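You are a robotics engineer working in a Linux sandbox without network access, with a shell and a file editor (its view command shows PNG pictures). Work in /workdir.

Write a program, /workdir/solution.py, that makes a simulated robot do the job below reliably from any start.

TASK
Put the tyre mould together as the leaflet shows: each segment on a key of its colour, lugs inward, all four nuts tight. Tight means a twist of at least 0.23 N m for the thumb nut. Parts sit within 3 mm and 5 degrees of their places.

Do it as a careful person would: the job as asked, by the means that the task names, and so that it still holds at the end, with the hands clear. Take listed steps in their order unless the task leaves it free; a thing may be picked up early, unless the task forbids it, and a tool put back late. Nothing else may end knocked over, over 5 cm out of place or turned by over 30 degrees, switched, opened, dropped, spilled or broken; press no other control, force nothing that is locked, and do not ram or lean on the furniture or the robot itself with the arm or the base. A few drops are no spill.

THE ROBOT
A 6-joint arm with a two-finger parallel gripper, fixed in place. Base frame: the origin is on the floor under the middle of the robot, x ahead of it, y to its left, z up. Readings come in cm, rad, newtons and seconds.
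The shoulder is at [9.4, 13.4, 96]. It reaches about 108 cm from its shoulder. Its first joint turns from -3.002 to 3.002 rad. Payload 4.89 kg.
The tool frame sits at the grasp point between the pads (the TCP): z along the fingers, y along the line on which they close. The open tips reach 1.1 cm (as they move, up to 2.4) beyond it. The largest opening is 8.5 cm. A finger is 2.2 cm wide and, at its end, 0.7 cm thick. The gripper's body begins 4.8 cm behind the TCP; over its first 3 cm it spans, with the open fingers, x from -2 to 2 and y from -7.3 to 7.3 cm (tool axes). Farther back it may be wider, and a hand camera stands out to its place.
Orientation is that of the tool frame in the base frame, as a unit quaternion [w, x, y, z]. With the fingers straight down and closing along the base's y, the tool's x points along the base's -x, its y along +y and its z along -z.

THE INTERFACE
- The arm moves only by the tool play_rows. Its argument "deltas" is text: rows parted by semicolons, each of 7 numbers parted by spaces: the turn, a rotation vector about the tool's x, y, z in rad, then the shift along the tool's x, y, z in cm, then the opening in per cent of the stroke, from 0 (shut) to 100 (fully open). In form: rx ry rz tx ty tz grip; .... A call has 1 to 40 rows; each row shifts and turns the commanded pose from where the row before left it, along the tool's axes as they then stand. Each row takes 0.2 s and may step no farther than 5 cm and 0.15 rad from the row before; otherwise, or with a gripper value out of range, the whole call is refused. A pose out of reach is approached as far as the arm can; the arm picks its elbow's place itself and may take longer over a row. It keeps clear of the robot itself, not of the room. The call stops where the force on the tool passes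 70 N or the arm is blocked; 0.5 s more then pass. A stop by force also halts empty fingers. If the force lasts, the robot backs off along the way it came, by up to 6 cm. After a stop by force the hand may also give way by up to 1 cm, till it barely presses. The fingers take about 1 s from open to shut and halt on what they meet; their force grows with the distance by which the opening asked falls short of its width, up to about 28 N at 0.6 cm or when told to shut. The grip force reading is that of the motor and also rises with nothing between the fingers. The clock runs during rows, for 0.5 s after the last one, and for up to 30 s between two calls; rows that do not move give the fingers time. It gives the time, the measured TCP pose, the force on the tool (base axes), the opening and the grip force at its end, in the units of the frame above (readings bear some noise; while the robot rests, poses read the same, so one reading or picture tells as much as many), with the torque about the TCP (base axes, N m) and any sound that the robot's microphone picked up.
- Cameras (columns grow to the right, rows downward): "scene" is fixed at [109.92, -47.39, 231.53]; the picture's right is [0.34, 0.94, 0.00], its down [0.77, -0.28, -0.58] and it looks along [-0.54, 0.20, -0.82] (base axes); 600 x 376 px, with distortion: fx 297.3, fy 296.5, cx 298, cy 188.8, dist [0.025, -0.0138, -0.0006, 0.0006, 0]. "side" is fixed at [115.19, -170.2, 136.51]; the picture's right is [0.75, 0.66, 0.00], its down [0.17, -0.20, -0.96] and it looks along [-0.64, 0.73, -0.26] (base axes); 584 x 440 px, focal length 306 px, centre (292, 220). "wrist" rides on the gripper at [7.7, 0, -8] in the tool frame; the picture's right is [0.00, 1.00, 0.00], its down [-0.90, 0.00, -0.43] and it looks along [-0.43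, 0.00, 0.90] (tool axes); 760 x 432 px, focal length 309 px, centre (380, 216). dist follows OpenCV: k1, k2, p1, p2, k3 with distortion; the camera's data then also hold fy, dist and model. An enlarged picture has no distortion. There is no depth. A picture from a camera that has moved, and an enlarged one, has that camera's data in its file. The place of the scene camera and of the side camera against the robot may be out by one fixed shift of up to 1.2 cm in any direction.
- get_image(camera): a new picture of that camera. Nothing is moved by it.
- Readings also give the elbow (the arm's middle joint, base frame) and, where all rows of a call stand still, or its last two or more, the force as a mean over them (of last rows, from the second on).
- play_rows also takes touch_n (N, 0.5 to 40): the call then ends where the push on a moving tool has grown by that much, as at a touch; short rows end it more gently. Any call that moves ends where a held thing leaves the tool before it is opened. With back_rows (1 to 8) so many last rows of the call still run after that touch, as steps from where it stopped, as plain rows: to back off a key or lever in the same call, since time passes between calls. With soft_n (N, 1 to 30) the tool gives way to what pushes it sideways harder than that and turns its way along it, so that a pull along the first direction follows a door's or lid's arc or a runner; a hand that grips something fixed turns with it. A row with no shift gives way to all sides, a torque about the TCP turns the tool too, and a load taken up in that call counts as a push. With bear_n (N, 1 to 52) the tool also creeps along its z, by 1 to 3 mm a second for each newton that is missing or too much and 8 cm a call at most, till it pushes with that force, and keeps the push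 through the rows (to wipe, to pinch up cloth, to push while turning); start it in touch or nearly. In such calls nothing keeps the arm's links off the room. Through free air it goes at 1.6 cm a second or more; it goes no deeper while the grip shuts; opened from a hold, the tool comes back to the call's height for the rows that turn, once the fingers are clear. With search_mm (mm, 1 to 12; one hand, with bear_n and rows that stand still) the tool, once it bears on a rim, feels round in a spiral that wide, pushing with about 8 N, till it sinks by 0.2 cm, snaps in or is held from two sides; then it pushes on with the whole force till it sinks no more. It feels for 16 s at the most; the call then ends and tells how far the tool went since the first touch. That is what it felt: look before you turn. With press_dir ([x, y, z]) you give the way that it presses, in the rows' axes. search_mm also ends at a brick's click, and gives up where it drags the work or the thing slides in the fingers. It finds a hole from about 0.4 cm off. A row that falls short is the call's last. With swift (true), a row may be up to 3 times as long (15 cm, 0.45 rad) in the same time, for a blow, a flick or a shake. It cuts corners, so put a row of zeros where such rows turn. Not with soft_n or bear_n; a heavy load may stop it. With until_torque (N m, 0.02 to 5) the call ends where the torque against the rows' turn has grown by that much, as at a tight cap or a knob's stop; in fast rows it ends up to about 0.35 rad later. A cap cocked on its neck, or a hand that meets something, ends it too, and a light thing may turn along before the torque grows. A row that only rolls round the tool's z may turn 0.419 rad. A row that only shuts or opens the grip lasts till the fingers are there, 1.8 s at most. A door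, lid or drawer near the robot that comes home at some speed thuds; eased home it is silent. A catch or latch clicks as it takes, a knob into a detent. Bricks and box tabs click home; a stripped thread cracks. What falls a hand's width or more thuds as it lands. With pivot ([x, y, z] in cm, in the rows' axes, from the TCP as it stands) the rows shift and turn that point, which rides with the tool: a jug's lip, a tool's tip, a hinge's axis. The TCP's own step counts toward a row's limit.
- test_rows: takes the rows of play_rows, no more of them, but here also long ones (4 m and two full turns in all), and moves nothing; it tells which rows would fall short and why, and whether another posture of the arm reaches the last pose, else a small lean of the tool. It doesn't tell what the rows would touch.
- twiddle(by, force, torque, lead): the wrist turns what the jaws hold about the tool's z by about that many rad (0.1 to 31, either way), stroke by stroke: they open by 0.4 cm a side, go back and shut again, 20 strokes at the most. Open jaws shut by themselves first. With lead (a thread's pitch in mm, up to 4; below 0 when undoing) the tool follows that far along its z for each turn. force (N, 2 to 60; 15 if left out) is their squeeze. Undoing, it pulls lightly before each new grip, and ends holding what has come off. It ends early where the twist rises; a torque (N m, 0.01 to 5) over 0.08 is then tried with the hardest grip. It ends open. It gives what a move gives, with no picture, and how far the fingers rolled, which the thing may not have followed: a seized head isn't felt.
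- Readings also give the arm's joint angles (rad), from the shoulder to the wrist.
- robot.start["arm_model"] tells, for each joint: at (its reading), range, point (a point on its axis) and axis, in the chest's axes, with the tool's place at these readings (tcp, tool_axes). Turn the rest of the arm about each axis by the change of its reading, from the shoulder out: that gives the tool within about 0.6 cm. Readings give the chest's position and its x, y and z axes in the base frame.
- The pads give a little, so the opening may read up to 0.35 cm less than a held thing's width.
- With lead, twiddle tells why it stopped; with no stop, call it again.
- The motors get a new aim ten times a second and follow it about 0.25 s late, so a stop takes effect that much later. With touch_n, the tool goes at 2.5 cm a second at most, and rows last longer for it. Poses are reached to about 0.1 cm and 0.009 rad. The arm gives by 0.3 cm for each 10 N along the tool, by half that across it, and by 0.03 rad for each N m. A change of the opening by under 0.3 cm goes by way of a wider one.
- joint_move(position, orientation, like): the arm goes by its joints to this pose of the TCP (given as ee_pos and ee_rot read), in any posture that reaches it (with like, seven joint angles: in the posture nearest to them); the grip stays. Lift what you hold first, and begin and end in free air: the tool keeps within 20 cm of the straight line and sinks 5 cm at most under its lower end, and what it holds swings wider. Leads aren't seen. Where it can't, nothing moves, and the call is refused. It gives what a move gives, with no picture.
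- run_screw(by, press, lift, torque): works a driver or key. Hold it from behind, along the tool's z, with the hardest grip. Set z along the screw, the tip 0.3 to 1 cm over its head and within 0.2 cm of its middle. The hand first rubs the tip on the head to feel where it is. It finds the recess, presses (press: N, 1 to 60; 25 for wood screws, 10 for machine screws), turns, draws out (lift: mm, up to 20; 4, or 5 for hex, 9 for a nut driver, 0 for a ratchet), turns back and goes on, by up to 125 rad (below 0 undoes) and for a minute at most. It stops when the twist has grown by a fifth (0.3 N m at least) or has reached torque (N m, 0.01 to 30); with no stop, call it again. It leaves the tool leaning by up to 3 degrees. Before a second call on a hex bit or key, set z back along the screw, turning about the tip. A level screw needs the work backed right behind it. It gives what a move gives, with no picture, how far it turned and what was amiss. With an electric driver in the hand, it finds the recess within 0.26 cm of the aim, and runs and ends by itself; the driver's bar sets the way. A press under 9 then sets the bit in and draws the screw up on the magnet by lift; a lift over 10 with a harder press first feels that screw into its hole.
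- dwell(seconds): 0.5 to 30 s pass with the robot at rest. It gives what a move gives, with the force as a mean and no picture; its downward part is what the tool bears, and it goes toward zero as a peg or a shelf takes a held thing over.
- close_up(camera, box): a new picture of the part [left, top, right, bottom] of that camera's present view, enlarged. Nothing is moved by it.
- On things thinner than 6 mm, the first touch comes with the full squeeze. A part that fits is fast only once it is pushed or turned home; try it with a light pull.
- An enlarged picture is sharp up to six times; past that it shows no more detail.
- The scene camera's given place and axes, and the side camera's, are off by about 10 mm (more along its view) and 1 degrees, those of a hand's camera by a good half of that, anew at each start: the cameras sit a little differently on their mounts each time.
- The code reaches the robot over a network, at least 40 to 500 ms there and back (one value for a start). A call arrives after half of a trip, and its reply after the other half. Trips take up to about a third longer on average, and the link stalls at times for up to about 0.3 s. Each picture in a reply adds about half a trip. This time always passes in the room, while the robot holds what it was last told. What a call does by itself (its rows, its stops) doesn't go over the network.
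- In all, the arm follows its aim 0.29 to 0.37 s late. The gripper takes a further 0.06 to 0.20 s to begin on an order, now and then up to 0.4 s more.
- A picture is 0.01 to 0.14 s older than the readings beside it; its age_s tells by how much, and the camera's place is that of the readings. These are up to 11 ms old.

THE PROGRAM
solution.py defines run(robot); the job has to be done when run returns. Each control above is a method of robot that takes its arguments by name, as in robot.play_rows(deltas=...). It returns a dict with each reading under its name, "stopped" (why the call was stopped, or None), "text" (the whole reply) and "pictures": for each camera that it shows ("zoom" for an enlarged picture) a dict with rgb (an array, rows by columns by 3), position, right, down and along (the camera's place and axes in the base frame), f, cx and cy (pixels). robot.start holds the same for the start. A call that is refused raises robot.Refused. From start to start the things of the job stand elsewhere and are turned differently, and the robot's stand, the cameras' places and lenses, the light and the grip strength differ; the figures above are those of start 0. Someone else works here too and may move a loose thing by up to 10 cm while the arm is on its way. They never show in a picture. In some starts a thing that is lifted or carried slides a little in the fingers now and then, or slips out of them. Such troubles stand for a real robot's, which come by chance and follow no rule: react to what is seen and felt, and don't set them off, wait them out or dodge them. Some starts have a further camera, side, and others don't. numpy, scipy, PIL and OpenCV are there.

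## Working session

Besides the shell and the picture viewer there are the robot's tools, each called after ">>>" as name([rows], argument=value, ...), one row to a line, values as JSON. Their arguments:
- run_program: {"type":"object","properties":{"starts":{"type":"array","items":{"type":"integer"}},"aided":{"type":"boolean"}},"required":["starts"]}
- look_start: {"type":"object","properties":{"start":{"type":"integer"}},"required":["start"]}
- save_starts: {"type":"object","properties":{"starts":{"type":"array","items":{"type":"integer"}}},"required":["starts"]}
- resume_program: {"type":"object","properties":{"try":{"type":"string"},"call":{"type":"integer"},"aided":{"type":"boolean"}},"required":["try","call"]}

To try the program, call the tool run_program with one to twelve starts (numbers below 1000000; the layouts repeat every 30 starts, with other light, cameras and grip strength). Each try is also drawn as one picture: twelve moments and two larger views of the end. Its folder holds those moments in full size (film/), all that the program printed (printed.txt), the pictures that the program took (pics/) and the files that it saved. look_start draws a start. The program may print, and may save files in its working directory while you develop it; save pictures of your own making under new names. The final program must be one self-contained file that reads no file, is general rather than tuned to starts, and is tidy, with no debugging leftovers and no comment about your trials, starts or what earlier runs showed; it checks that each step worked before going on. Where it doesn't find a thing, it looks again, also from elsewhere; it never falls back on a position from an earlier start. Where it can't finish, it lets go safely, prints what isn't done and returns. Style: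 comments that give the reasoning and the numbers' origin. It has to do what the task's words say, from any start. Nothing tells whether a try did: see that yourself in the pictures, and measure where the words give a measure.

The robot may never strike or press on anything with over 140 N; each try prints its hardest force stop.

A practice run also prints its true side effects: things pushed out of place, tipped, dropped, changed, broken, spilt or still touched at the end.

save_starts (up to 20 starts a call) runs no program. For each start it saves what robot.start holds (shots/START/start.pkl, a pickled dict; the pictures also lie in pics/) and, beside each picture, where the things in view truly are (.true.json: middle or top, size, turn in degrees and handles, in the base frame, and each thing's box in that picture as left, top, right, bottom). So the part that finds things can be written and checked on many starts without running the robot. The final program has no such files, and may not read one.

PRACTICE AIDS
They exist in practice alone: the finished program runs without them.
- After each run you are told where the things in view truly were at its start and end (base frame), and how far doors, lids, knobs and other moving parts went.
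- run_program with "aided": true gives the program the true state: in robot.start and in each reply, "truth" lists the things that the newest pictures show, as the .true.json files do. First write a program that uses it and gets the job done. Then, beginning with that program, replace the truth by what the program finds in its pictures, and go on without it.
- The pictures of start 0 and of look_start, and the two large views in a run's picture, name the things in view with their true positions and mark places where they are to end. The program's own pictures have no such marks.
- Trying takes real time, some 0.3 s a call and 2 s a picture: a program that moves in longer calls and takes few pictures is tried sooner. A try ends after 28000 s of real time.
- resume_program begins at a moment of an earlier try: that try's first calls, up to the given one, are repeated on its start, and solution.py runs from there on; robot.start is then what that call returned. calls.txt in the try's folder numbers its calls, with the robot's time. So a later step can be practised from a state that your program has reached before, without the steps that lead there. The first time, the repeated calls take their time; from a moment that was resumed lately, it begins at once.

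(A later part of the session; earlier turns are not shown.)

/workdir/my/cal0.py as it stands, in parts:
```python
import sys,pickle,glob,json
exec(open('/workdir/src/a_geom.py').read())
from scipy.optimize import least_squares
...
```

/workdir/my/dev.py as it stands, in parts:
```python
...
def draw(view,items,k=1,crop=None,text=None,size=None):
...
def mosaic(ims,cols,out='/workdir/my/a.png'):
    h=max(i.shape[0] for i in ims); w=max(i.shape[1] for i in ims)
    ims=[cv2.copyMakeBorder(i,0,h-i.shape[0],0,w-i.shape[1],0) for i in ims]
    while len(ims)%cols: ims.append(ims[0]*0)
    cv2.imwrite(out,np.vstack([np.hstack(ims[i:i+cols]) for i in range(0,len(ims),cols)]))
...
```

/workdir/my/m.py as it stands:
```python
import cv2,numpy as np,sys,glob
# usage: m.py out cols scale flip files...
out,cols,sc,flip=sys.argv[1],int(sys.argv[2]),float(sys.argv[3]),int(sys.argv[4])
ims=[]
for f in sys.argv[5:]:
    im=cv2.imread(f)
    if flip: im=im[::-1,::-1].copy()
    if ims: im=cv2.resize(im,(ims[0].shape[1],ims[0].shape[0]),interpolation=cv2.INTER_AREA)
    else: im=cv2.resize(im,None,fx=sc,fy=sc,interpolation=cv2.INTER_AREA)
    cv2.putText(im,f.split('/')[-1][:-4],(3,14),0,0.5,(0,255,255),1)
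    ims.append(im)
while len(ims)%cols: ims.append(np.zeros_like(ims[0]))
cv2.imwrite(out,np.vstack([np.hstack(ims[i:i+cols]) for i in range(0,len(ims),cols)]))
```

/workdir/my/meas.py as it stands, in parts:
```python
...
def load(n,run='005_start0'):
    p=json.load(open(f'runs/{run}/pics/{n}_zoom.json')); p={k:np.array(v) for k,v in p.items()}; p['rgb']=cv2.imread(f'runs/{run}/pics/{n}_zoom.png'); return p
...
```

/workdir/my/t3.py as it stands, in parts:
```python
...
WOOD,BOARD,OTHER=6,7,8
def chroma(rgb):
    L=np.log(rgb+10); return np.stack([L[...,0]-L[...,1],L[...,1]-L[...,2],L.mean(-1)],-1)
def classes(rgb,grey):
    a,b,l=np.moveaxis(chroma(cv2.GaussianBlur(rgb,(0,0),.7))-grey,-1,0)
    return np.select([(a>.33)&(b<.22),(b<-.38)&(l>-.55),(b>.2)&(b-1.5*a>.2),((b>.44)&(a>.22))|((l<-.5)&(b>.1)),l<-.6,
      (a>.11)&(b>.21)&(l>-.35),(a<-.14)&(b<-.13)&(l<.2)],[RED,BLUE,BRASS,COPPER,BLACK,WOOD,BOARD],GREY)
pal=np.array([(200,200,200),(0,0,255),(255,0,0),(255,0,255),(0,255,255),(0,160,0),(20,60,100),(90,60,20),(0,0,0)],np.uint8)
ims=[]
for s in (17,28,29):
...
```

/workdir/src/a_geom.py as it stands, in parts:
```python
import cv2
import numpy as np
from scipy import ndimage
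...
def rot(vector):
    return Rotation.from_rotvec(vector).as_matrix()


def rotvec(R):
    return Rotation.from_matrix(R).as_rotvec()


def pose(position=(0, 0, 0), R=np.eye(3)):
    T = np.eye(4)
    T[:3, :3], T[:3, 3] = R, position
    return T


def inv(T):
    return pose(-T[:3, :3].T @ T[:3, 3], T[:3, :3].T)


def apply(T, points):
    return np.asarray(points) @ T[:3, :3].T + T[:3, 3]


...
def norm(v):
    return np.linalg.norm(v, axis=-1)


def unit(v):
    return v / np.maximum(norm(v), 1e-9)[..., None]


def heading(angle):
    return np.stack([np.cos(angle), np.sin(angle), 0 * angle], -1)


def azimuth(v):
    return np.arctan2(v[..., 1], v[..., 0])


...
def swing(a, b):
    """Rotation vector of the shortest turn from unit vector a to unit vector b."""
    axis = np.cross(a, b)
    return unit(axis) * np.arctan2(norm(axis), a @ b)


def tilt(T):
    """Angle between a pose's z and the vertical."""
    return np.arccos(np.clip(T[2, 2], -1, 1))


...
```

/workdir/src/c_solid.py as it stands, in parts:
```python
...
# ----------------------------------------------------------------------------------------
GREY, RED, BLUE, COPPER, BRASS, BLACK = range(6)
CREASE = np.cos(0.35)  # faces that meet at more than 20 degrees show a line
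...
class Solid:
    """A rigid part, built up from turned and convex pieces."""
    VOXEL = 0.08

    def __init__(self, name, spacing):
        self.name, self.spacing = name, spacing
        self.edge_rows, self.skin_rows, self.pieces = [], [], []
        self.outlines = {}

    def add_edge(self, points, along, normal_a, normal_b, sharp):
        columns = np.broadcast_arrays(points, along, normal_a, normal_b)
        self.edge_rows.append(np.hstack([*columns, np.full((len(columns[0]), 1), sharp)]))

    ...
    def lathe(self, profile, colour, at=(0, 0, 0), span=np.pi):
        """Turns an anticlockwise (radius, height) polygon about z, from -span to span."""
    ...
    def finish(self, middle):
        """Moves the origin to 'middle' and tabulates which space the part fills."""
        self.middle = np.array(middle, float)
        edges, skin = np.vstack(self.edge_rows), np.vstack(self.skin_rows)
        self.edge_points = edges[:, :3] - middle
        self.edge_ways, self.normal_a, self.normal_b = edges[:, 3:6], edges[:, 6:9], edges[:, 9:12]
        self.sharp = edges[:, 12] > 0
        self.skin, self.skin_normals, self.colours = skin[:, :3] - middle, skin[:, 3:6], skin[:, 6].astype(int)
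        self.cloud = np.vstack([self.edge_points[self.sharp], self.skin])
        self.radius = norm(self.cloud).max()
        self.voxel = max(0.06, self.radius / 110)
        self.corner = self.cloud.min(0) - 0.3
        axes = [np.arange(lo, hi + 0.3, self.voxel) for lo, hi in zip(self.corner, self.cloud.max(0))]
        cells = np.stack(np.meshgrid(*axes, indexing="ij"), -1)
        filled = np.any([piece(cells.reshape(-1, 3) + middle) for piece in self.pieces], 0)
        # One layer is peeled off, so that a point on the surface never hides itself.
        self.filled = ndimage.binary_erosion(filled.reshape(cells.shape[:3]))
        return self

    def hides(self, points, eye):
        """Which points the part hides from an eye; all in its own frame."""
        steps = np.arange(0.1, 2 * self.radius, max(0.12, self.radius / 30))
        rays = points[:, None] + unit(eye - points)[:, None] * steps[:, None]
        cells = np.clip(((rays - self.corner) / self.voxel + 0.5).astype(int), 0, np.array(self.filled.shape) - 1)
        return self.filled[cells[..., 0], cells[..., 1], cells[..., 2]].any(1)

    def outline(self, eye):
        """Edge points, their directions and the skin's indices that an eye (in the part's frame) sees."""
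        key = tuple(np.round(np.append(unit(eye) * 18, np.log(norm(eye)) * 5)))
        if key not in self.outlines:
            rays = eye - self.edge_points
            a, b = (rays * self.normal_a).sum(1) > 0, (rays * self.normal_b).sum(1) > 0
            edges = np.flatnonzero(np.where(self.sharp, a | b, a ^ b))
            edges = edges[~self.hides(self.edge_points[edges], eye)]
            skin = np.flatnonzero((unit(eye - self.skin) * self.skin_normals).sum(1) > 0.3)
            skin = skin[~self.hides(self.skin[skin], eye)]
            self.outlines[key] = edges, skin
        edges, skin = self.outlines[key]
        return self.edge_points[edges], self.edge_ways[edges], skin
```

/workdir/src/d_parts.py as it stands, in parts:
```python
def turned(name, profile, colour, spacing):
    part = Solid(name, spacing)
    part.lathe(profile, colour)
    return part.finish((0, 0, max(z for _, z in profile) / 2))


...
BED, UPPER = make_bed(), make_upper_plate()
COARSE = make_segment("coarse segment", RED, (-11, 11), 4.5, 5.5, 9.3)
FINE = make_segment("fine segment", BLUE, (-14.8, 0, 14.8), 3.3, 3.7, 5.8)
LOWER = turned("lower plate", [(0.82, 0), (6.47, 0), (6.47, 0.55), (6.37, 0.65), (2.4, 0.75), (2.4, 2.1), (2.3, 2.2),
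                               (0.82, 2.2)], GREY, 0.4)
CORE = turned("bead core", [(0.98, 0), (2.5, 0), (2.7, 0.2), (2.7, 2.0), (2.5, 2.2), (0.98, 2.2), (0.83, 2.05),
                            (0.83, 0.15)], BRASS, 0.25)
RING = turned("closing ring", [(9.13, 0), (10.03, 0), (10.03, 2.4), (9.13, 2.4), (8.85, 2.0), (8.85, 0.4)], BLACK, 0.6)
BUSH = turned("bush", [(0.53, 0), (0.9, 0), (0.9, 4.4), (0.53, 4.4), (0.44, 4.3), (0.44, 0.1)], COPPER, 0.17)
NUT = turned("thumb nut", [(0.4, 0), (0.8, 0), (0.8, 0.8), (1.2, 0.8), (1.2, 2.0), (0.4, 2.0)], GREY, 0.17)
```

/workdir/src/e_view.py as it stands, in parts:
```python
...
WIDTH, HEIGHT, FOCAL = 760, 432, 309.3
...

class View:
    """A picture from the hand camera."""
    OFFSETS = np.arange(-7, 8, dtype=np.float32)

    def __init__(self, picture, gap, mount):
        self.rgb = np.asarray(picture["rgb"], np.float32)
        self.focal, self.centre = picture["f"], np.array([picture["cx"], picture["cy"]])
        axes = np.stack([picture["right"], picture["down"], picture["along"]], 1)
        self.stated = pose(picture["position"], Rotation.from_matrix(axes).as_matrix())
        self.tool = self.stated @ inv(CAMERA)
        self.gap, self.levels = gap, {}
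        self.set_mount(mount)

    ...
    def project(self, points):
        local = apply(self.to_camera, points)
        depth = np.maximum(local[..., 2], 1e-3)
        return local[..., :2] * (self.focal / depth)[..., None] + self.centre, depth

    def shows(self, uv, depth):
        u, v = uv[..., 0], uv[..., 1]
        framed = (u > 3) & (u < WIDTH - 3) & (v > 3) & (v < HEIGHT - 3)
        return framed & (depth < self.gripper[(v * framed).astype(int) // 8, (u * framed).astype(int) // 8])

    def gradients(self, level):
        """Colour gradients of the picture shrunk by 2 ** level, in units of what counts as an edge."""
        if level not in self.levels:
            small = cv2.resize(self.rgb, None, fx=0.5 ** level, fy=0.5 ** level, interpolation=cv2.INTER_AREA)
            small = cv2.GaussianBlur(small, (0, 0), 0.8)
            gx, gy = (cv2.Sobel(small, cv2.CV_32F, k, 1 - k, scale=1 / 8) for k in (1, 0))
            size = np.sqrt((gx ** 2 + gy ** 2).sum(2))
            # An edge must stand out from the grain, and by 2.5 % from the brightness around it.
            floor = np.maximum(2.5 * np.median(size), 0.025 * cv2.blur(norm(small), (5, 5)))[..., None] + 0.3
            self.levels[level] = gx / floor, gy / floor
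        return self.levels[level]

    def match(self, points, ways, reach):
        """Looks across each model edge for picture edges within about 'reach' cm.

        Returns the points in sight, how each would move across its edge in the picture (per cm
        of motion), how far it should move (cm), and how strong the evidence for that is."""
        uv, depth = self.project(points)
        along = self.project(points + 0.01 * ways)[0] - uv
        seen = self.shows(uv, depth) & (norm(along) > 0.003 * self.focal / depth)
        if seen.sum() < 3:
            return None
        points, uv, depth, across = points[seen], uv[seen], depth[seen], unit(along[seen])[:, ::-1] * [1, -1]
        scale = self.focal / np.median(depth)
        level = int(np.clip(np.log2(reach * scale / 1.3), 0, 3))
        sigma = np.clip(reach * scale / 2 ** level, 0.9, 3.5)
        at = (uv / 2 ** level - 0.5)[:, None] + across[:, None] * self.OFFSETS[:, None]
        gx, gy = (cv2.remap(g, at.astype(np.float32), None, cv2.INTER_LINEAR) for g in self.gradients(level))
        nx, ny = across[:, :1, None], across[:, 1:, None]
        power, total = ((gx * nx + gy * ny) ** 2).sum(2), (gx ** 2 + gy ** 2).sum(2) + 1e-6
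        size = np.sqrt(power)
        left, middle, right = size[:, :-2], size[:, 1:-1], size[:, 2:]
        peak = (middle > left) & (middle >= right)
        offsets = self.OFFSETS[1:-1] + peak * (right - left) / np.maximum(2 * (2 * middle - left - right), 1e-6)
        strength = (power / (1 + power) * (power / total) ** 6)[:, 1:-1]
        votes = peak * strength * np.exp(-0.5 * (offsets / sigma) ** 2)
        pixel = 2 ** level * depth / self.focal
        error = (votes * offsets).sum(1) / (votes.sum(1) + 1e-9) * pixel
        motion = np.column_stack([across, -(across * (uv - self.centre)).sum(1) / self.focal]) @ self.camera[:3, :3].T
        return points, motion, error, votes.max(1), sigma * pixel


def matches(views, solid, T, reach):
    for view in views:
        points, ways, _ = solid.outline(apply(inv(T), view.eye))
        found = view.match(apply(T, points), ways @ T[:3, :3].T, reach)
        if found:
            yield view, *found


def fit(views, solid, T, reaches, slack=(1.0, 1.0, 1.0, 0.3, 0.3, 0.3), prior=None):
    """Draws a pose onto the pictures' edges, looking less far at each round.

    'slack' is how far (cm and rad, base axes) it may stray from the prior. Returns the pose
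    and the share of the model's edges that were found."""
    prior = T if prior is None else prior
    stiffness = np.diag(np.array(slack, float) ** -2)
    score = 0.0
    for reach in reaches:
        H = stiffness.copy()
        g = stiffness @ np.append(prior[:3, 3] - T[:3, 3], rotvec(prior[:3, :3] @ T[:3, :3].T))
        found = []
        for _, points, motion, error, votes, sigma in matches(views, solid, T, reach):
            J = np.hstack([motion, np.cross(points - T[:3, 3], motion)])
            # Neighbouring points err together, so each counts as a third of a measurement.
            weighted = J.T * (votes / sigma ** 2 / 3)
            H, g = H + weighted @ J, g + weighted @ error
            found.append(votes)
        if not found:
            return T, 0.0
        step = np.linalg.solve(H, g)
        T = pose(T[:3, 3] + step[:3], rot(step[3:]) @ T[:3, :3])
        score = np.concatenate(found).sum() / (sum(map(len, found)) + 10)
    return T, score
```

View /workdir/my/a.png

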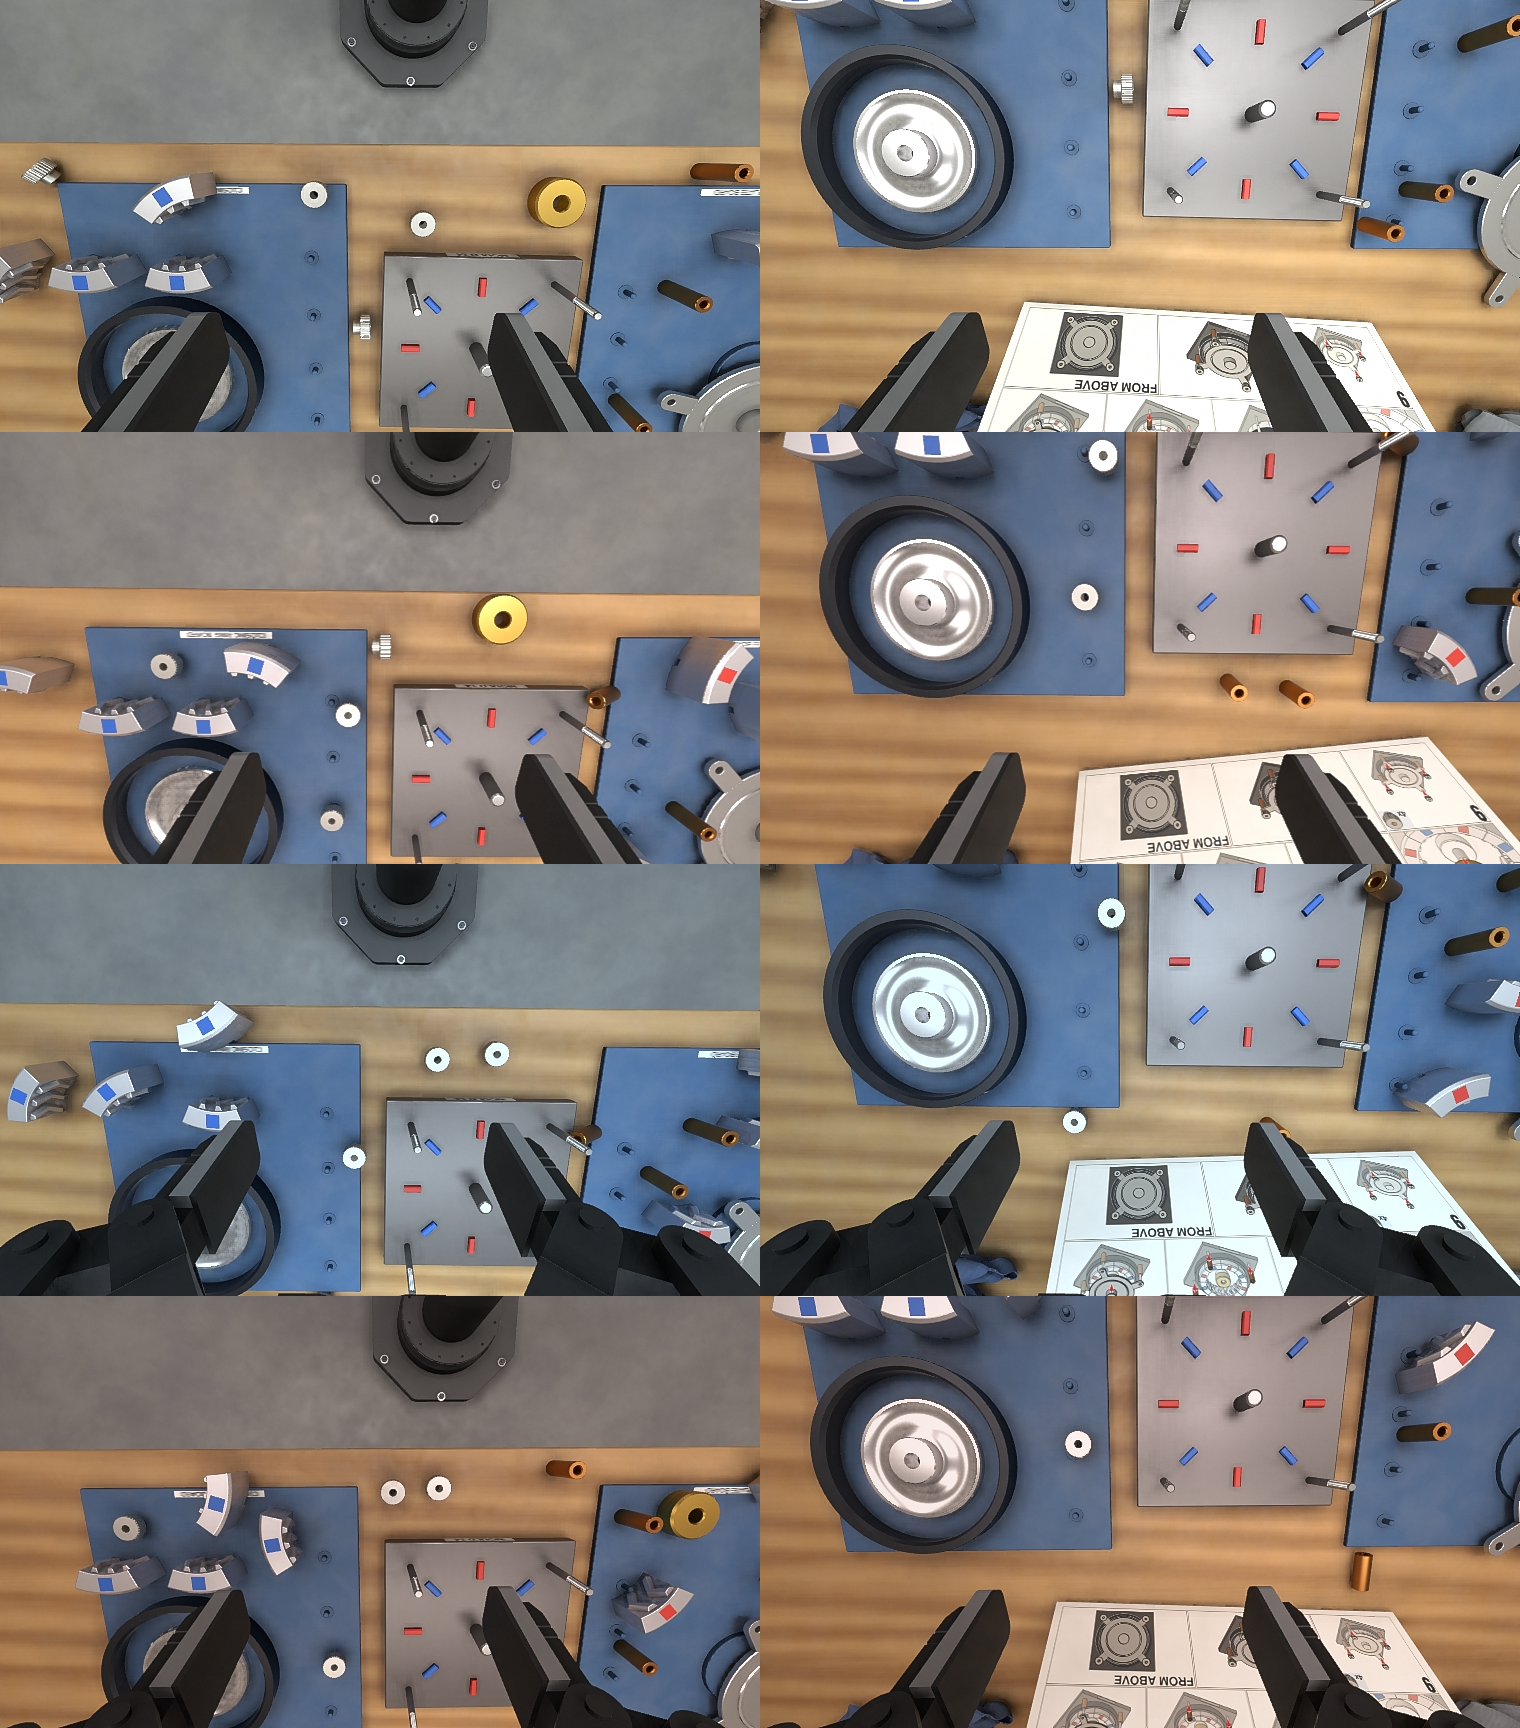

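```bash
cd /workdir; python3 - <<'E'
s=open('src/c_solid.py').read()
s=s.replace('''GREY, RED, BLUE, COPPER, BRASS, BLACK = range(6)''','''GREY, RED, BLUE, COPPER, BRASS, BLACK, WOOD, BOARD, TAKEN = range(9)''')
s=s.replace('''    def outline(self, eye):
        """Edge points, their directions and the skin's indices that an eye (in the part's frame) sees."""
        key = tuple(np.round(np.append(unit(eye) * 18, np.log(norm(eye)) * 5)))
''','''    def outline(self, eye, fineness=18):
        """Edge points, their directions and the skin's indices that an eye (in the part's frame) sees."""
        key = (fineness, *np.round(np.append(unit(eye), np.log(norm(eye)) / 4) * fineness))
''')
s=s.replace('''        rays = points[:, None] + unit(eye - points)[:, None] * steps[:, None]
        cells = np.clip(((rays - self.corner) / self.voxel + 0.5).astype(int), 0, np.array(self.filled.shape) - 1)
        return self.filled[cells[..., 0], cells[..., 1], cells[..., 2]].any(1)
''','''        return self.holds(points[:, None] + unit(eye - points)[:, None] * steps[:, None]).any(1)
''')
s=s.replace('''    def hides(self, points, eye):''','''    def holds(self, points):
        cells = np.clip(((points - self.corner) / self.voxel + 0.5).astype(int), 0, np.array(self.filled.shape) - 1)
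        return self.filled[cells[..., 0], cells[..., 1], cells[..., 2]]

    def hides(self, points, eye):''')
s=s.replace('''    VOXEL = 0.08

''','''
''')
s=s.replace('''        self.outlines = {}
''','''        self.outlines = {}
        self.round = False
''')
open('src/c_solid.py','w').write(s)
s=open('src/d_parts.py').read()
s=s.replace('''    part.lathe(profile, colour)
    return''','''    part.lathe(profile, colour)
    part.round = True
    return''')
open('src/d_parts.py','w').write(s)

s=open('src/e_view.py').read()
s=s.replace('''class View:
''','''def chroma(rgb):
    """Log ratios red/green and green/blue, and log brightness: light and colour cast only shift these."""
    logs = np.log(rgb + 10)
    return np.stack([logs[..., 0] - logs[..., 1], logs[..., 1] - logs[..., 2], logs.mean(-1)], -1)


class View:
''')
s=s.replace('''    def __init__(self, picture, gap, mount):
''','''    def __init__(self, picture, gap, mount, grey):
''')
s=s.replace('''        self.gap, self.levels = gap, {}
''','''        self.gap, self.grey, self.levels = gap, grey, {}
''')
s=s.replace('''    def gradients(self, level):''','''    def pixels(self, points):
        """Rows and columns of points, and whether the picture shows them."""
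        uv, depth = self.project(points)
        seen = self.shows(uv, depth)
        return (uv[..., 1] * seen).astype(int), (uv[..., 0] * seen).astype(int), seen

    @cached_property
    def colours(self):
        """Each pixel's colour class. The limits lie between the materials' values against the bed's grey."""
        a, b, light = np.moveaxis(chroma(cv2.GaussianBlur(self.rgb, (0, 0), 0.7)) - self.grey, -1, 0)
        return np.select([(a > 0.33) & (b < 0.22), (b < -0.38) & (light > -0.55), (b > 0.2) & (b - 1.5 * a > 0.2),
                          (b > 0.44) & (a > 0.22) | (light < -0.55) & (b > 0.1), light < -0.6,
                          (a > 0.11) & (b > 0.21), (a < -0.14) & (b < -0.13) & (light < 0.2)],
                         [RED, BLUE, BRASS, COPPER, BLACK, WOOD, BOARD], GREY).astype(np.uint8)

    @cached_property
    def field(self):
        """For each of 8 directions, how near each pixel is to an edge across that direction (0 to 1)."""
        gx, gy = self.gradients(0)
        xx, xy, yy = (gx * gx).sum(2), (gx * gy).sum(2), (gy * gy).sum(2)
        layers = []
        for c, s, _ in heading(np.arange(8) * np.pi / 8).astype(np.float32):
            power = c * c * xx + 2 * c * s * xy + s * s * yy
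            strength = power / (3 + power) * (power / (xx + yy + 1e-6)) ** 6
            layers.append(cv2.GaussianBlur(cv2.dilate(strength, np.ones((3, 3))), (0, 0), 1.0))
        return np.array(layers, np.float16)

    def gradients(self, level):''')
open('src/e_view.py','w').write(s)
s=open('src/a_geom.py').read()
s=s.replace('import cv2\n','from functools import cached_property\n\nimport cv2\n')
open('src/a_geom.py','w').write(s)
E
cat > src/f_detect.py <<'E'


# ----------------------------------------------------------------------------------------
# Finding parts
# ----------------------------------------------------------------------------------------
# How well a pixel's class (columns, GREY to TAKEN) suits a part's colour (rows, GREY to BLACK).
SUITS = np.array([[1.0, 0.3, 0.3, 0.3, 0.0, 0.5, 0.0, 0.0, 0.0],
                  [0.0, 1.0, 0.0, 0.2, 0.0, 0.0, 0.0, 0.0, 0.0],
                  [0.0, 0.0, 1.0, 0.0, 0.0, 0.2, 0.0, 0.3, 0.0],
                  [0.2, 0.8, 0.0, 1.0, 0.8, 0.8, 0.3, 0.0, 0.0],
                  [0.0, 0.0, 0.0, 0.4, 1.0, 0.2, 0.0, 0.0, 0.0],
                  [0.3, 0.0, 0.0, 0.3, 0.0, 1.0, 0.0, 0.0, 0.0]])
CELL = 0.3

# The ways each part can lie: its own direction that points up, and the headings to try.
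ANY_HEADING, ONE_HEADING = np.arange(30) * np.pi / 15, [0.0]
SEGMENT_RESTS = [(Z, ANY_HEADING), (X, ANY_HEADING), (-X, ANY_HEADING)]
RESTS = {RING: [(Z, ONE_HEADING)],
         UPPER: [(Z, np.arange(24) * np.pi / 48)],
         LOWER: [(Z, ONE_HEADING)],
         CORE: [(Z, ONE_HEADING), (X, ANY_HEADING[:15])],
         COARSE: SEGMENT_RESTS,
         FINE: SEGMENT_RESTS,
         BUSH: [(Z, ONE_HEADING), (X, ANY_HEADING[:15]), (unit(X + 0.7 * Z), ANY_HEADING), (unit(X + 3 * Z), ANY_HEADING[::2])],
         NUT: [(Z, ONE_HEADING), (-Z, ONE_HEADING), (X, ANY_HEADING[::2]), (unit(X + 3 * Z), ANY_HEADING[::4])]}


class Thing:
    def __init__(self, solid, T, score=1.0):
        self.solid, self.T, self.score = solid, T, score

    @property
    def position(self):
        return self.T[:3, 3]

    @property
    def cloud(self):
        return apply(self.T, self.solid.cloud)

    def overlaps(self, other):
        if norm(self.position - other.position) > self.solid.radius + other.solid.radius:
            return False
        return max(a.solid.holds(apply(inv(a.T), b.cloud)).mean() for a, b in ((self, other), (other, self))) > 0.06

    def claim(self, view):
        """Strikes the thing out of a view, so that its edges and colours speak for nothing else."""
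        uv, depth = view.project(self.cloud)
        mask = np.zeros((HEIGHT, WIDTH), np.uint8)
        for (u, v), radius in zip(uv[depth > 3].astype(int), self.solid.spacing * view.focal / depth[depth > 3]):
            cv2.circle(mask, (u, v), int(radius) + 1, 1, -1)
        view.colours[mask > 0] = TAKEN


def evidence(views, solid, R, positions, edges=True):
    """For a part turned by R, at each position: the share of its edges, and of its colours, that the views show."""
    centre, sums = positions.mean(0), np.zeros((3, 2, len(positions)))
    for view in views:
        points, ways, skin = solid.outline((view.eye - centre) @ R, 4)
        # Bare metal mirrors the bench in its sides, so only its upper faces tell its colour.
        label = np.isin(solid.colours[skin], (RED, BLUE))
        plain = ~label & ((solid.colours[skin] != GREY) | (solid.skin_normals[skin] @ R[2] > 0.6))
        for k, chosen in ((1, skin[plain]), (2, skin[label])):
            chosen = chosen[::len(chosen) // 20 + 1]
            v, u, seen = view.pixels(positions[:, None] + solid.skin[chosen] @ R.T)
            sums[k] += (SUITS[solid.colours[chosen], view.colours[v, u]] * seen).sum(1), seen.sum(1)
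        if edges:
            every = len(points) // 60 + 1
            points, ways = points[::every] @ R.T, ways[::every] @ R.T
            along = view.project(centre + points + 0.01 * ways)[0] - view.project(centre + points)[0]
            layer = np.round(azimuth(along) * 8 / np.pi + 4).astype(int) % 8
            v, u, seen = view.pixels(positions[:, None] + points)
            sums[0] += (view.field[layer, v, u] * (seen & (view.colours[v, u] != TAKEN))).sum(1), seen.sum(1)
    label = (sums[2, 0] + 4) / (sums[2, 1] + 5)
    return sums[0, 0] / (sums[0, 1] + 20), sums[1, 0] / (sums[1, 1] + 1) * (0.4 + 0.6 * label)


def judge(views, solid, T, reach=0.08):
    """How well a pose is borne out: the share of edges found (0 to about 0.8), less for wrong colours."""
    found = count = 0
    for view, points, _, _, votes, _ in matches(views, solid, T, reach):
        v, u, _ = view.pixels(points)
        found, count = found + votes[view.colours[v, u] != TAKEN].sum(), count + len(votes)
    return found / (count + 20) * evidence(views, solid, T[:3, :3], T[None, :3, 3], False)[1][0]


def best_views(views, point, count=4):
    """The views that see a point from nearest overhead."""
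    seeing = [view for view in views if view.pixels(point + 1.5 * np.array([X, -X, Y, -Y]))[2].sum() >= 2]
    return sorted(seeing, key=lambda view: -unit(view.eye - point)[2])[:count]


def likely_cells(views, solid, R, cells, crowded):
    """Cells where a part's upper side would have its colour in most views, with bench or board nearby."""
    top = solid.skin[solid.skin_normals @ R[2] > 0.6] @ R.T
    level = np.median(top[:, 2])
    colour = np.bincount(solid.colours).argmax()
    sums = np.zeros((3, *cells.shape[:2]), np.float32)
    for view in views:
        v, u, seen = view.pixels(cells + level * Z)
        found = view.colours[v, u]
        sums += SUITS[colour, found] * seen, (found >= WOOD) * seen, seen

    def round_about(image, radius):
        size = int(radius / CELL + 0.5)
        kernel = cv2.circle(np.zeros((2 * size + 1,) * 2, np.float32), (size, size), size, 1)
        return cv2.filter2D(image, -1, kernel / kernel.sum())

    inner = {RING: 9.6, UPPER: 7.0, LOWER: 5.0, CORE: 1.0}.get(solid, 0.6)
    suits, seen = round_about(sums[0], inner), round_about(sums[2], inner)
    free = round_about(sums[1] / np.maximum(sums[2], 1), solid.radius + 0.6)
    return (suits > 0.62 * seen) & (seen > 0.8) & (crowded | (free > 0.3))


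def detect(views, solid, cells, others, crowded=False):
    """Parts of one kind, best first, that rest on or a little above a grid of points."""
    seeds = []
    for up, headings in RESTS[solid]:
        rest = rot(swing(up, Z)) if up[2] > -1 else rot(np.pi * X)
        middles = cells - (solid.cloud @ up).min() * Z
        likely = likely_cells(views, solid, rest, middles + 0.45 * Z, crowded)
        patches, _ = ndimage.label(likely)
        rows, columns = np.nonzero(likely)
        tiles = patches[likely] * 10000 + rows // 40 * 100 + columns // 40
        for tile in np.unique(tiles):
            positions = middles[likely][tiles == tile]
            positions = np.vstack([positions + lift * Z for lift in (0, 0.45, 0.9)])
            near = best_views(views, positions.mean(0))
            for angle in headings:
                R = rot(angle * Z) @ rest
                scores = np.prod(evidence(near, solid, R, positions), 0)
                for _ in range(3):
                    best = scores.argmax()
                    seeds.append((scores[best], pose(positions[best], R)))
                    scores[norm(positions - positions[best]) < max(2, solid.radius)] = 0
    found, tried = [], []
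    for score, T in sorted(seeds, key=lambda seed: -seed[0]):
        # A few seeds are followed up at each place: one may have the part the wrong way round.
        if score < 0.15 or len(tried) >= 50:
            break
        rivals = [other for other in tried if norm(other[:3, 3] - T[:3, 3]) < 0.7 * solid.radius]
        if len(rivals) >= 5 or any(norm(rotvec(other[:3, :3].T @ T[:3, :3])) < 0.5 for other in rivals):
            continue
        tried.append(T)
        near = best_views(views, T[:3, 3])
        scale = 1.5 if solid.radius > 3 else 1
        T, _ = fit(near, solid, T, scale * np.array([0.3, 0.3, 0.25, 0.2, 0.2, 0.15, 0.15, 0.1, 0.1, 0.07, 0.07]))
        thing = Thing(solid, T, judge(near, solid, T))
        thing.seed = score
        if not any(thing.overlaps(other) for other in others):
            found.append(thing)
    return found


def choose(candidates, wanted, least):
    """The best candidates that do not stand in each other's place, at most as many of a kind as are wanted."""
    chosen = []
    for thing in sorted(candidates, key=lambda thing: -thing.score):
        if (thing.score > least and sum(other.solid is thing.solid for other in chosen) < wanted[thing.solid]
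                and not any(thing.overlaps(other) for other in chosen)):
            chosen.append(thing)
    return chosen
E
cat > my/t7.py <<'E'
exec(open('/workdir/my/dev.py').read())
CAL=pickle.load(open('my/cal.pkl','rb'))
NAMES={'closing ring':RING,'upper sidewall plate':UPPER,'lower sidewall plate':LOWER,'bead core':CORE,'coarse tread segment':COARSE,'fine tread segment':FINE,'distance bush':BUSH,'thumb nut':NUT}
for s in map(int,sys.argv[1:]):
    M,B=CAL[s]; d=pickle.load(open(f'runs/009_start{s}/data.pkl','rb'))
    v=View(d['cal'][1],8.5,M,0); vv,uu,_=v.pixels(apply(B,4*heading(np.arange(40.)))); grey=np.median(chroma(v.rgb[vv,uu]),0)
    V=[View(p,8.5,M,grey) for p in d['survey']]
    truth={}
    for p in d['survey']+d['cal']:
        for t in p['truth']:
            if t['name'] in NAMES: truth[tuple(t['centre'])]=t
    u,w=np.meshgrid(np.arange(-62,66,CELL),np.arange(-32,32,CELL)); cells=B[:3,3]+u[...,None]*heading(3*np.pi/4)+w[...,None]*heading(np.pi/4)-1.8*Z
    things=[Thing(BED,B)]
    for v in V: things[0].claim(v)
    print('start',s)
    for kinds in ((RING,),(UPPER,),(LOWER,),(CORE,),(COARSE,FINE),(BUSH,),(NUT,)):
        t0=time.time()
        cand=[t for k in kinds for t in detect(V,k,cells,things)]
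        n=1 if kinds[0] in (RING,UPPER,LOWER,CORE) else 4
        ch=choose(cand,{k:n for k in kinds},0.0); extra=[t for t in choose(cand,{k:n+1 for k in kinds},0.0) if t not in ch]
        line=''
        for t in ch:
            e=[(norm(np.array(c)-t.position),x) for c,x in truth.items() if NAMES[x['name']] is t.solid]; e=min(e,key=lambda a:a[0]) if e else (99,None)
            line+=' [%.2f/%.2f t%d %s]'%(t.score,t.seed,np.degrees(tilt(t.T)),'e%.2f t%d'%(e[0],e[1]['tilt']) if e[0]<2 else '?')
        print('  %-8s %4.1fs'%(kinds[0].name[:8],time.time()-t0),line,'extra',[round(t.score,2) for t in extra])
        things+=ch
        for t in ch:
            for v in V: t.claim(v)
    ims=[]
    for t in things[1:]:
        v=best_views(V,t.position)[0]; ims.append(draw(v,[(t.solid,t.T)],crop=(t.position,t.solid.radius*1.3),size=150,text='%.2f'%t.score))
    mosaic(ims,10,f'my/det{s}.png')
E
python3 my/t7.py 0 28
```

```text
start 0
  closing   0.7s  [0.52/0.43 t0 e0.16 t0] extra []
  upper pl 17.7s  [0.47/0.40 t4 e0.07 t4] extra [np.float64(0.3)]
  lower pl  0.7s  [0.43/0.56 t0 e0.15 t0] extra [np.float64(0.17)]
  bead cor  1.0s  [0.44/0.55 t0 e0.17 t0] extra []
  coarse s 72.8s  [0.49/0.18 t118 ?] [0.44/0.29 t10 e0.40 t11] [0.43/0.27 t0 e0.37 t0] [0.43/0.29 t1 e0.47 t0] [0.43/0.38 t2 e0.22 t0] [0.42/0.26 t11 e0.33 t12] [0.41/0.33 t1 e0.25 t0] [0.38/0.24 t0 e0.23 t0] extra [np.float64(0.38), np.float64(0.37)]
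  bush      2.1s  [0.55/0.32 t0 e0.16 t0] [0.55/0.25 t0 e0.16 t0] [0.53/0.28 t0 e0.16 t0] [0.53/0.24 t0 e0.16 t0] extra [np.float64(0.53)]
  thumb nu  4.6s  [0.38/0.57 t12 ?] [0.36/0.52 t11 ?] [0.36/0.55 t12 ?] [0.36/0.48 t10 ?] extra [np.float64(0.35)]
start 28
  closing   0.5s  [0.51/0.44 t0 e0.11 t0] extra []
  upper pl 15.2s  [0.51/0.40 t5 e0.11 t6] extra [np.float64(0.3)]
  lower pl  0.4s  [0.50/0.58 t2 e0.09 t0] extra [np.float64(0.16)]
  bead cor  0.4s  [0.56/0.62 t0 e0.08 t0] extra []
  coarse s 63.2s  [0.51/0.32 t0 e0.36 t0] [0.50/0.36 t0 e0.27 t0] [0.46/0.31 t1 e0.21 t0] [0.43/0.36 t0 e0.30 t0] [0.42/0.34 t6 e0.46 t0] [0.41/0.28 t0 e0.31 t0] [0.39/0.29 t0 e0.34 t0] [0.33/0.27 t93 ?] extra [np.float64(0.34), np.float64(0.32), np.float64(0.29)]
  bush      2.9s  [0.60/0.28 t0 e0.16 t0] [0.59/0.28 t0 e0.17 t0] [0.59/0.29 t0 ?] [0.59/0.51 t0 ?] extra [np.float64(0.58)]
  thumb nu  4.2s  [0.41/0.49 t8 ?] [0.41/0.49 t9 ?] [0.41/0.55 t8 ?] [0.38/0.60 t5 ?] extra [np.float64(0.37)]
```

```bash
cd /workdir; python3 my/m.py my/a.png 1 1.0 0 my/det0.png my/det28.png
```

```text
(no output)
```

View /workdir/my/a.png

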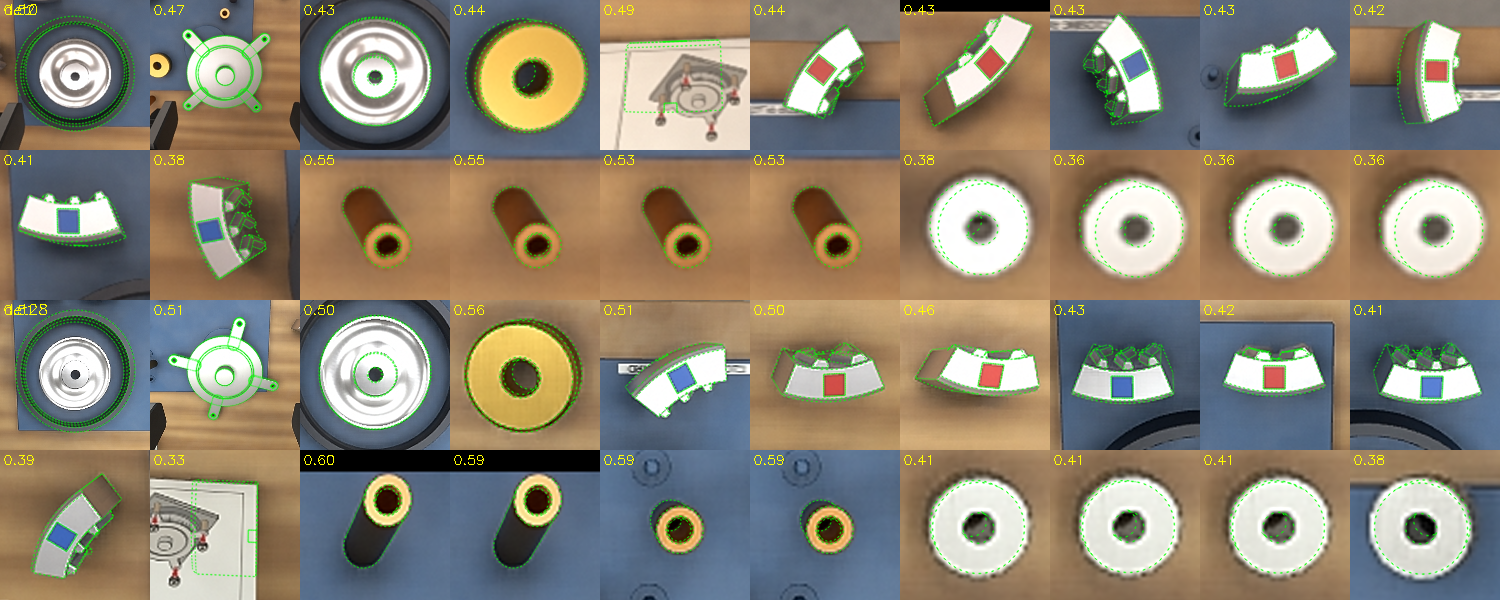

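```bash
cd /workdir; python3 - <<'E'
s=open('src/c_solid.py').read()
s=s.replace('''        self.filled = ndimage.binary_erosion(filled.reshape(cells.shape[:3]))
''','''        self.filled = ndimage.binary_erosion(filled.reshape(cells.shape[:3]))
        self.shell = cells[filled.reshape(self.filled.shape) & ~self.filled]
        self.bulk = np.random.default_rng(0).choice(cells[self.filled], 400)
''')
open('src/c_solid.py','w').write(s)

s=open('src/e_view.py').read()
s=s.replace('''        self.gap, self.grey, self.levels = gap, grey, {}
''','''        self.gap, self.grey, self.levels = gap, grey, {}
        self.taken = np.zeros((HEIGHT, WIDTH), np.uint8)
''')
s=s.replace('''    @cached_property
    def colours(self):''','''    def claim(self, thing):
        """Strikes a thing out of the picture, so that its edges and colours speak for nothing else."""
        uv, depth = self.project(thing.cloud)
        for (u, v), radius in zip(uv[depth > 3].astype(int), thing.solid.spacing * self.focal / depth[depth > 3]):
            cv2.circle(self.taken, (u, v), int(radius) + 1, 1, -1)

    def colours_at(self, points):
        v, u, seen = self.pixels(points)
        return np.where(self.taken[v, u], TAKEN, self.colours[v, u]), seen

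    @cached_property
    def colours(self):''')
s=s.replace('''        seen = self.shows(uv, depth) & (norm(along) > 0.003 * self.focal / depth)
''','''        v, u, seen = self.pixels(points)
        seen &= (self.taken[v, u] == 0) & (norm(along) > 0.003 * self.focal / depth)
''')
s=s.replace('''def fit(views, solid, T, reaches, slack=(1.0, 1.0, 1.0, 0.3, 0.3, 0.3), prior=None):''','''def fit(views, solid, T, reaches, slack=(1.0, 1.0, 1.0, 0.3, 0.3, 0.3), axes=np.eye(3), prior=None):''')
s=s.replace('''(cm and rad, base axes) it may stray from the prior. Returns the pose
    and''','''(cm and rad, along and about the axes) it may stray from the prior.
    Returns the pose and''')
s=s.replace('''    stiffness = np.diag(np.array(slack, float) ** -2)
''','''    frame = np.kron(np.eye(2), axes)
    stiffness = frame @ np.diag(np.array(slack, float) ** -2) @ frame.T
''')
open('src/e_view.py','w').write(s)

s=open('src/f_detect.py').read()
a=s.index('    def overlaps'); b=s.index('def evidence')
s=s[:a]+'''    def overlaps(self, other):
        return any(a.solid.holds(apply(inv(a.T) @ b.T, b.solid.bulk)).mean() > 0.12
                   for a, b in ((self, other), (other, self)))


'''+s[b:]
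s=s.replace('''            v, u, seen = view.pixels(positions[:, None] + solid.skin[chosen] @ R.T)
            sums[k] += (SUITS[solid.colours[chosen], view.colours[v, u]] * seen).sum(1), seen.sum(1)''','''            found, seen = view.colours_at(positions[:, None] + solid.skin[chosen] @ R.T)
            sums[k] += (SUITS[solid.colours[chosen], found] * seen).sum(1), seen.sum(1)''')
s=s.replace("(view.colours[v, u] != TAKEN))).sum(1)","(view.taken[v, u] == 0))).sum(1)")
a=s.index('    found = count = 0'); b=s.index('def best_views')
s=s[:a]+'''    votes = np.concatenate([np.zeros(20)] + [found[4] for found in matches(views, solid, T, reach)])
    return votes.mean() * evidence(views, solid, T[:3, :3], T[None, :3, 3], False)[1][0]


'''+s[b:]
a=s.index('def likely_cells'); b=s.index('def detect')
s=s[:a]+'''def colour_counts(views, cells):
    """For each point of a grid, how many views see it in each colour class."""
    counts = np.zeros((*cells.shape[:2], TAKEN + 1), np.float32)
    for view in views:
        found, seen = view.colours_at(cells)
        counts += (found[..., None] == np.arange(TAKEN + 1)) & seen[..., None]
    return counts


def opened(mask, radius):
    """What is left of a mask of cells where a disc of that radius fits into it."""
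    cores = ndimage.distance_transform_edt(mask) > radius / CELL
    return ndimage.distance_transform_edt(~cores) <= radius / CELL if cores.any() else cores


def likely_cells(views, solid, R, cells):
    """Cells round which a part's upper side would have its colour in most views."""
    level = np.median(solid.skin[solid.skin_normals @ R[2] > 0.6] @ R[2])
    counts = colour_counts(views, cells + level * Z)
    size = int({RING: 9.6, UPPER: 7.0, LOWER: 5.0, CORE: 1.0}.get(solid, 0.6) / CELL + 0.5)
    circle = cv2.circle(np.zeros((2 * size + 1,) * 2, np.float32), (size, size), size, 1)
    suits, seen = (cv2.filter2D(counts @ weights.astype(np.float32), -1, circle / circle.sum())
                   for weights in (SUITS[np.bincount(solid.colours).argmax()], np.ones(TAKEN + 1)))
    return (suits > 0.62 * seen) & (seen > 0.8)


'''+s[b:]
s=s.replace('''def detect(views, solid, cells, others, crowded=False):''','''def detect(views, solid, cells, others):''')
s=s.replace('''    seeds = []
''','''    seeds = []
    # Floor, leaflet and rags are wider than any part, with no bench or board showing in them.
    counts = colour_counts(views, cells)
    wide = opened(counts[..., WOOD:].sum(2) <= 0.2 * counts.sum(2), 9.5 if solid.radius > 6 else 5.5)
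''')
s=s.replace('''likely_cells(views, solid, rest, middles + 0.45 * Z, crowded)''','''likely_cells(views, solid, rest, middles + 0.6 * Z) & ~wide''')
open('src/f_detect.py','w').write(s)
E
sed -i 's/things\[0\].claim(v)/v.claim(things[0])/; s/t.claim(v)/v.claim(t)/' my/t7.py
python3 my/t7.py 0 28 29
cat > my/t8.py <<'E'
exec(open('/workdir/my/dev.py').read())
CAL=pickle.load(open('my/cal.pkl','rb'))
ims=[]
for s in (0,17):
    M,B=CAL[s]; d=pickle.load(open(f'runs/009_start{s}/data.pkl','rb'))
    v=View(d['cal'][1],8.5,M,0); vv,uu,_=v.pixels(apply(B,4*heading(np.arange(40.)))); grey=np.median(chroma(v.rgb[vv,uu]),0)
    V=[View(p,8.5,M,grey) for p in d['survey']]
    u,w=np.meshgrid(np.arange(-62,66,CELL),np.arange(-32,45,CELL)); cells=B[:3,3]+u[...,None]*heading(3*np.pi/4)+w[...,None]*heading(np.pi/4)-1.8*Z
    for h in (0,3):
        acc=np.zeros(u.shape+(3,)); n=np.zeros(u.shape)
        for v in V:
            a,b,ok=v.pixels(cells+h*Z); acc+=v.rgb[a,b]*ok[...,None]; n+=ok
        ims.append(cv2.resize((acc/np.maximum(n,1)[...,None]).astype(np.uint8)[...,::-1],None,fx=1.7,fy=1.7))
mosaic(ims,2)
E
python3 my/t8.py
```

```text
start 0
  closing   0.7s  [0.52/0.43 t0 e0.16 t0] extra []
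  upper pl  3.5s  [0.47/0.41 t4 e0.07 t4] extra [np.float64(0.09)]
  lower pl  0.5s  [0.46/0.55 t1 e0.16 t0] extra [np.float64(0.17)]
  bead cor  0.7s  [0.44/0.55 t0 e0.17 t0] extra []
  coarse s 44.6s  [0.44/0.32 t10 e0.39 t11] [0.43/0.26 t0 e0.37 t0] [0.43/0.26 t1 e0.47 t0] [0.43/0.35 t2 e0.22 t0] [0.42/0.27 t11 e0.33 t12] [0.41/0.33 t1 e0.25 t0] [0.39/0.22 t0 e0.22 t0] [0.38/0.34 t9 e0.39 t9] extra [np.float64(0.4), np.float64(0.36)]
  bush      2.0s  [0.55/0.26 t0 e0.16 t0] [0.53/0.53 t0 e0.15 t0] [0.51/0.31 t0 ?] [0.45/0.26 t0 e0.19 t0] extra [np.float64(0.16)]
  thumb nu  3.9s  [0.39/0.51 t12 ?] [0.36/0.52 t11 ?] [0.34/0.50 t10 ?] [0.31/0.59 t13 ?] extra [np.float64(0.28)]
start 28
  closing   0.7s  [0.51/0.44 t0 e0.11 t0] extra []
  upper pl 13.8s  [0.51/0.40 t5 e0.11 t6] extra [np.float64(0.1)]
  lower pl  0.8s  [0.49/0.57 t2 e0.09 t0] extra [np.float64(0.16)]
  bead cor  0.4s  [0.56/0.62 t0 e0.08 t0] extra []
  coarse s 46.4s  [0.51/0.29 t0 e0.36 t0] [0.50/0.34 t0 e0.27 t0] [0.49/0.23 t0 e0.36 t0] [0.47/0.49 t1 e0.21 t0] [0.43/0.25 t0 e0.31 t0] [0.42/0.37 t5 e0.45 t0] [0.40/0.31 t0 e0.33 t0] [0.39/0.20 t0 e0.31 t0] extra [np.float64(0.37), np.float64(0.32)]
  bush      3.0s  [0.61/0.25 t0 ?] [0.58/0.25 t0 e0.16 t0] [0.55/0.55 t0 e0.16 t0] [0.53/0.26 t0 e0.15 t0] extra [np.float64(0.15)]
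  thumb nu  4.7s  [0.41/0.51 t8 ?] [0.38/0.60 t5 ?] [0.29/0.33 t90 ?] [0.22/0.31 t86 ?] extra [np.float64(0.22)]
start 29
  closing   0.6s  [0.52/0.46 t0 e0.13 t0] extra []
  upper pl  4.4s  [0.51/0.41 t6 e0.07 t6] extra [np.float64(0.1)]
  lower pl  0.5s  [0.48/0.60 t2 e0.13 t0] extra [np.float64(0.15)]
  bead cor  0.6s  [0.48/0.58 t0 e0.09 t0] extra []
  coarse s 45.9s  [0.52/0.30 t1 e0.28 t0] [0.50/0.33 t0 e0.30 t0] [0.47/0.23 t0 e0.42 t0] [0.47/0.48 t94 e0.28 t91] [0.44/0.27 t1 e0.34 t0] [0.44/0.23 t2 e0.42 t2] [0.43/0.37 t11 e0.33 t12] [0.41/0.33 t89 e0.35 t90] extra [np.float64(0.25), np.float64(0.21)]
  bush      2.1s  [0.62/0.35 t0 e0.13 t0] [0.59/0.58 t0 e0.15 t0] [0.58/0.56 t0 ?] [0.51/0.45 t90 e0.10 t90] extra []
  thumb nu  5.0s  [0.41/0.52 t4 ?] [0.40/0.48 t11 ?] [0.39/0.51 t11 ?] [0.36/0.29 t95 ?] extra [np.float64(0.32)]
```

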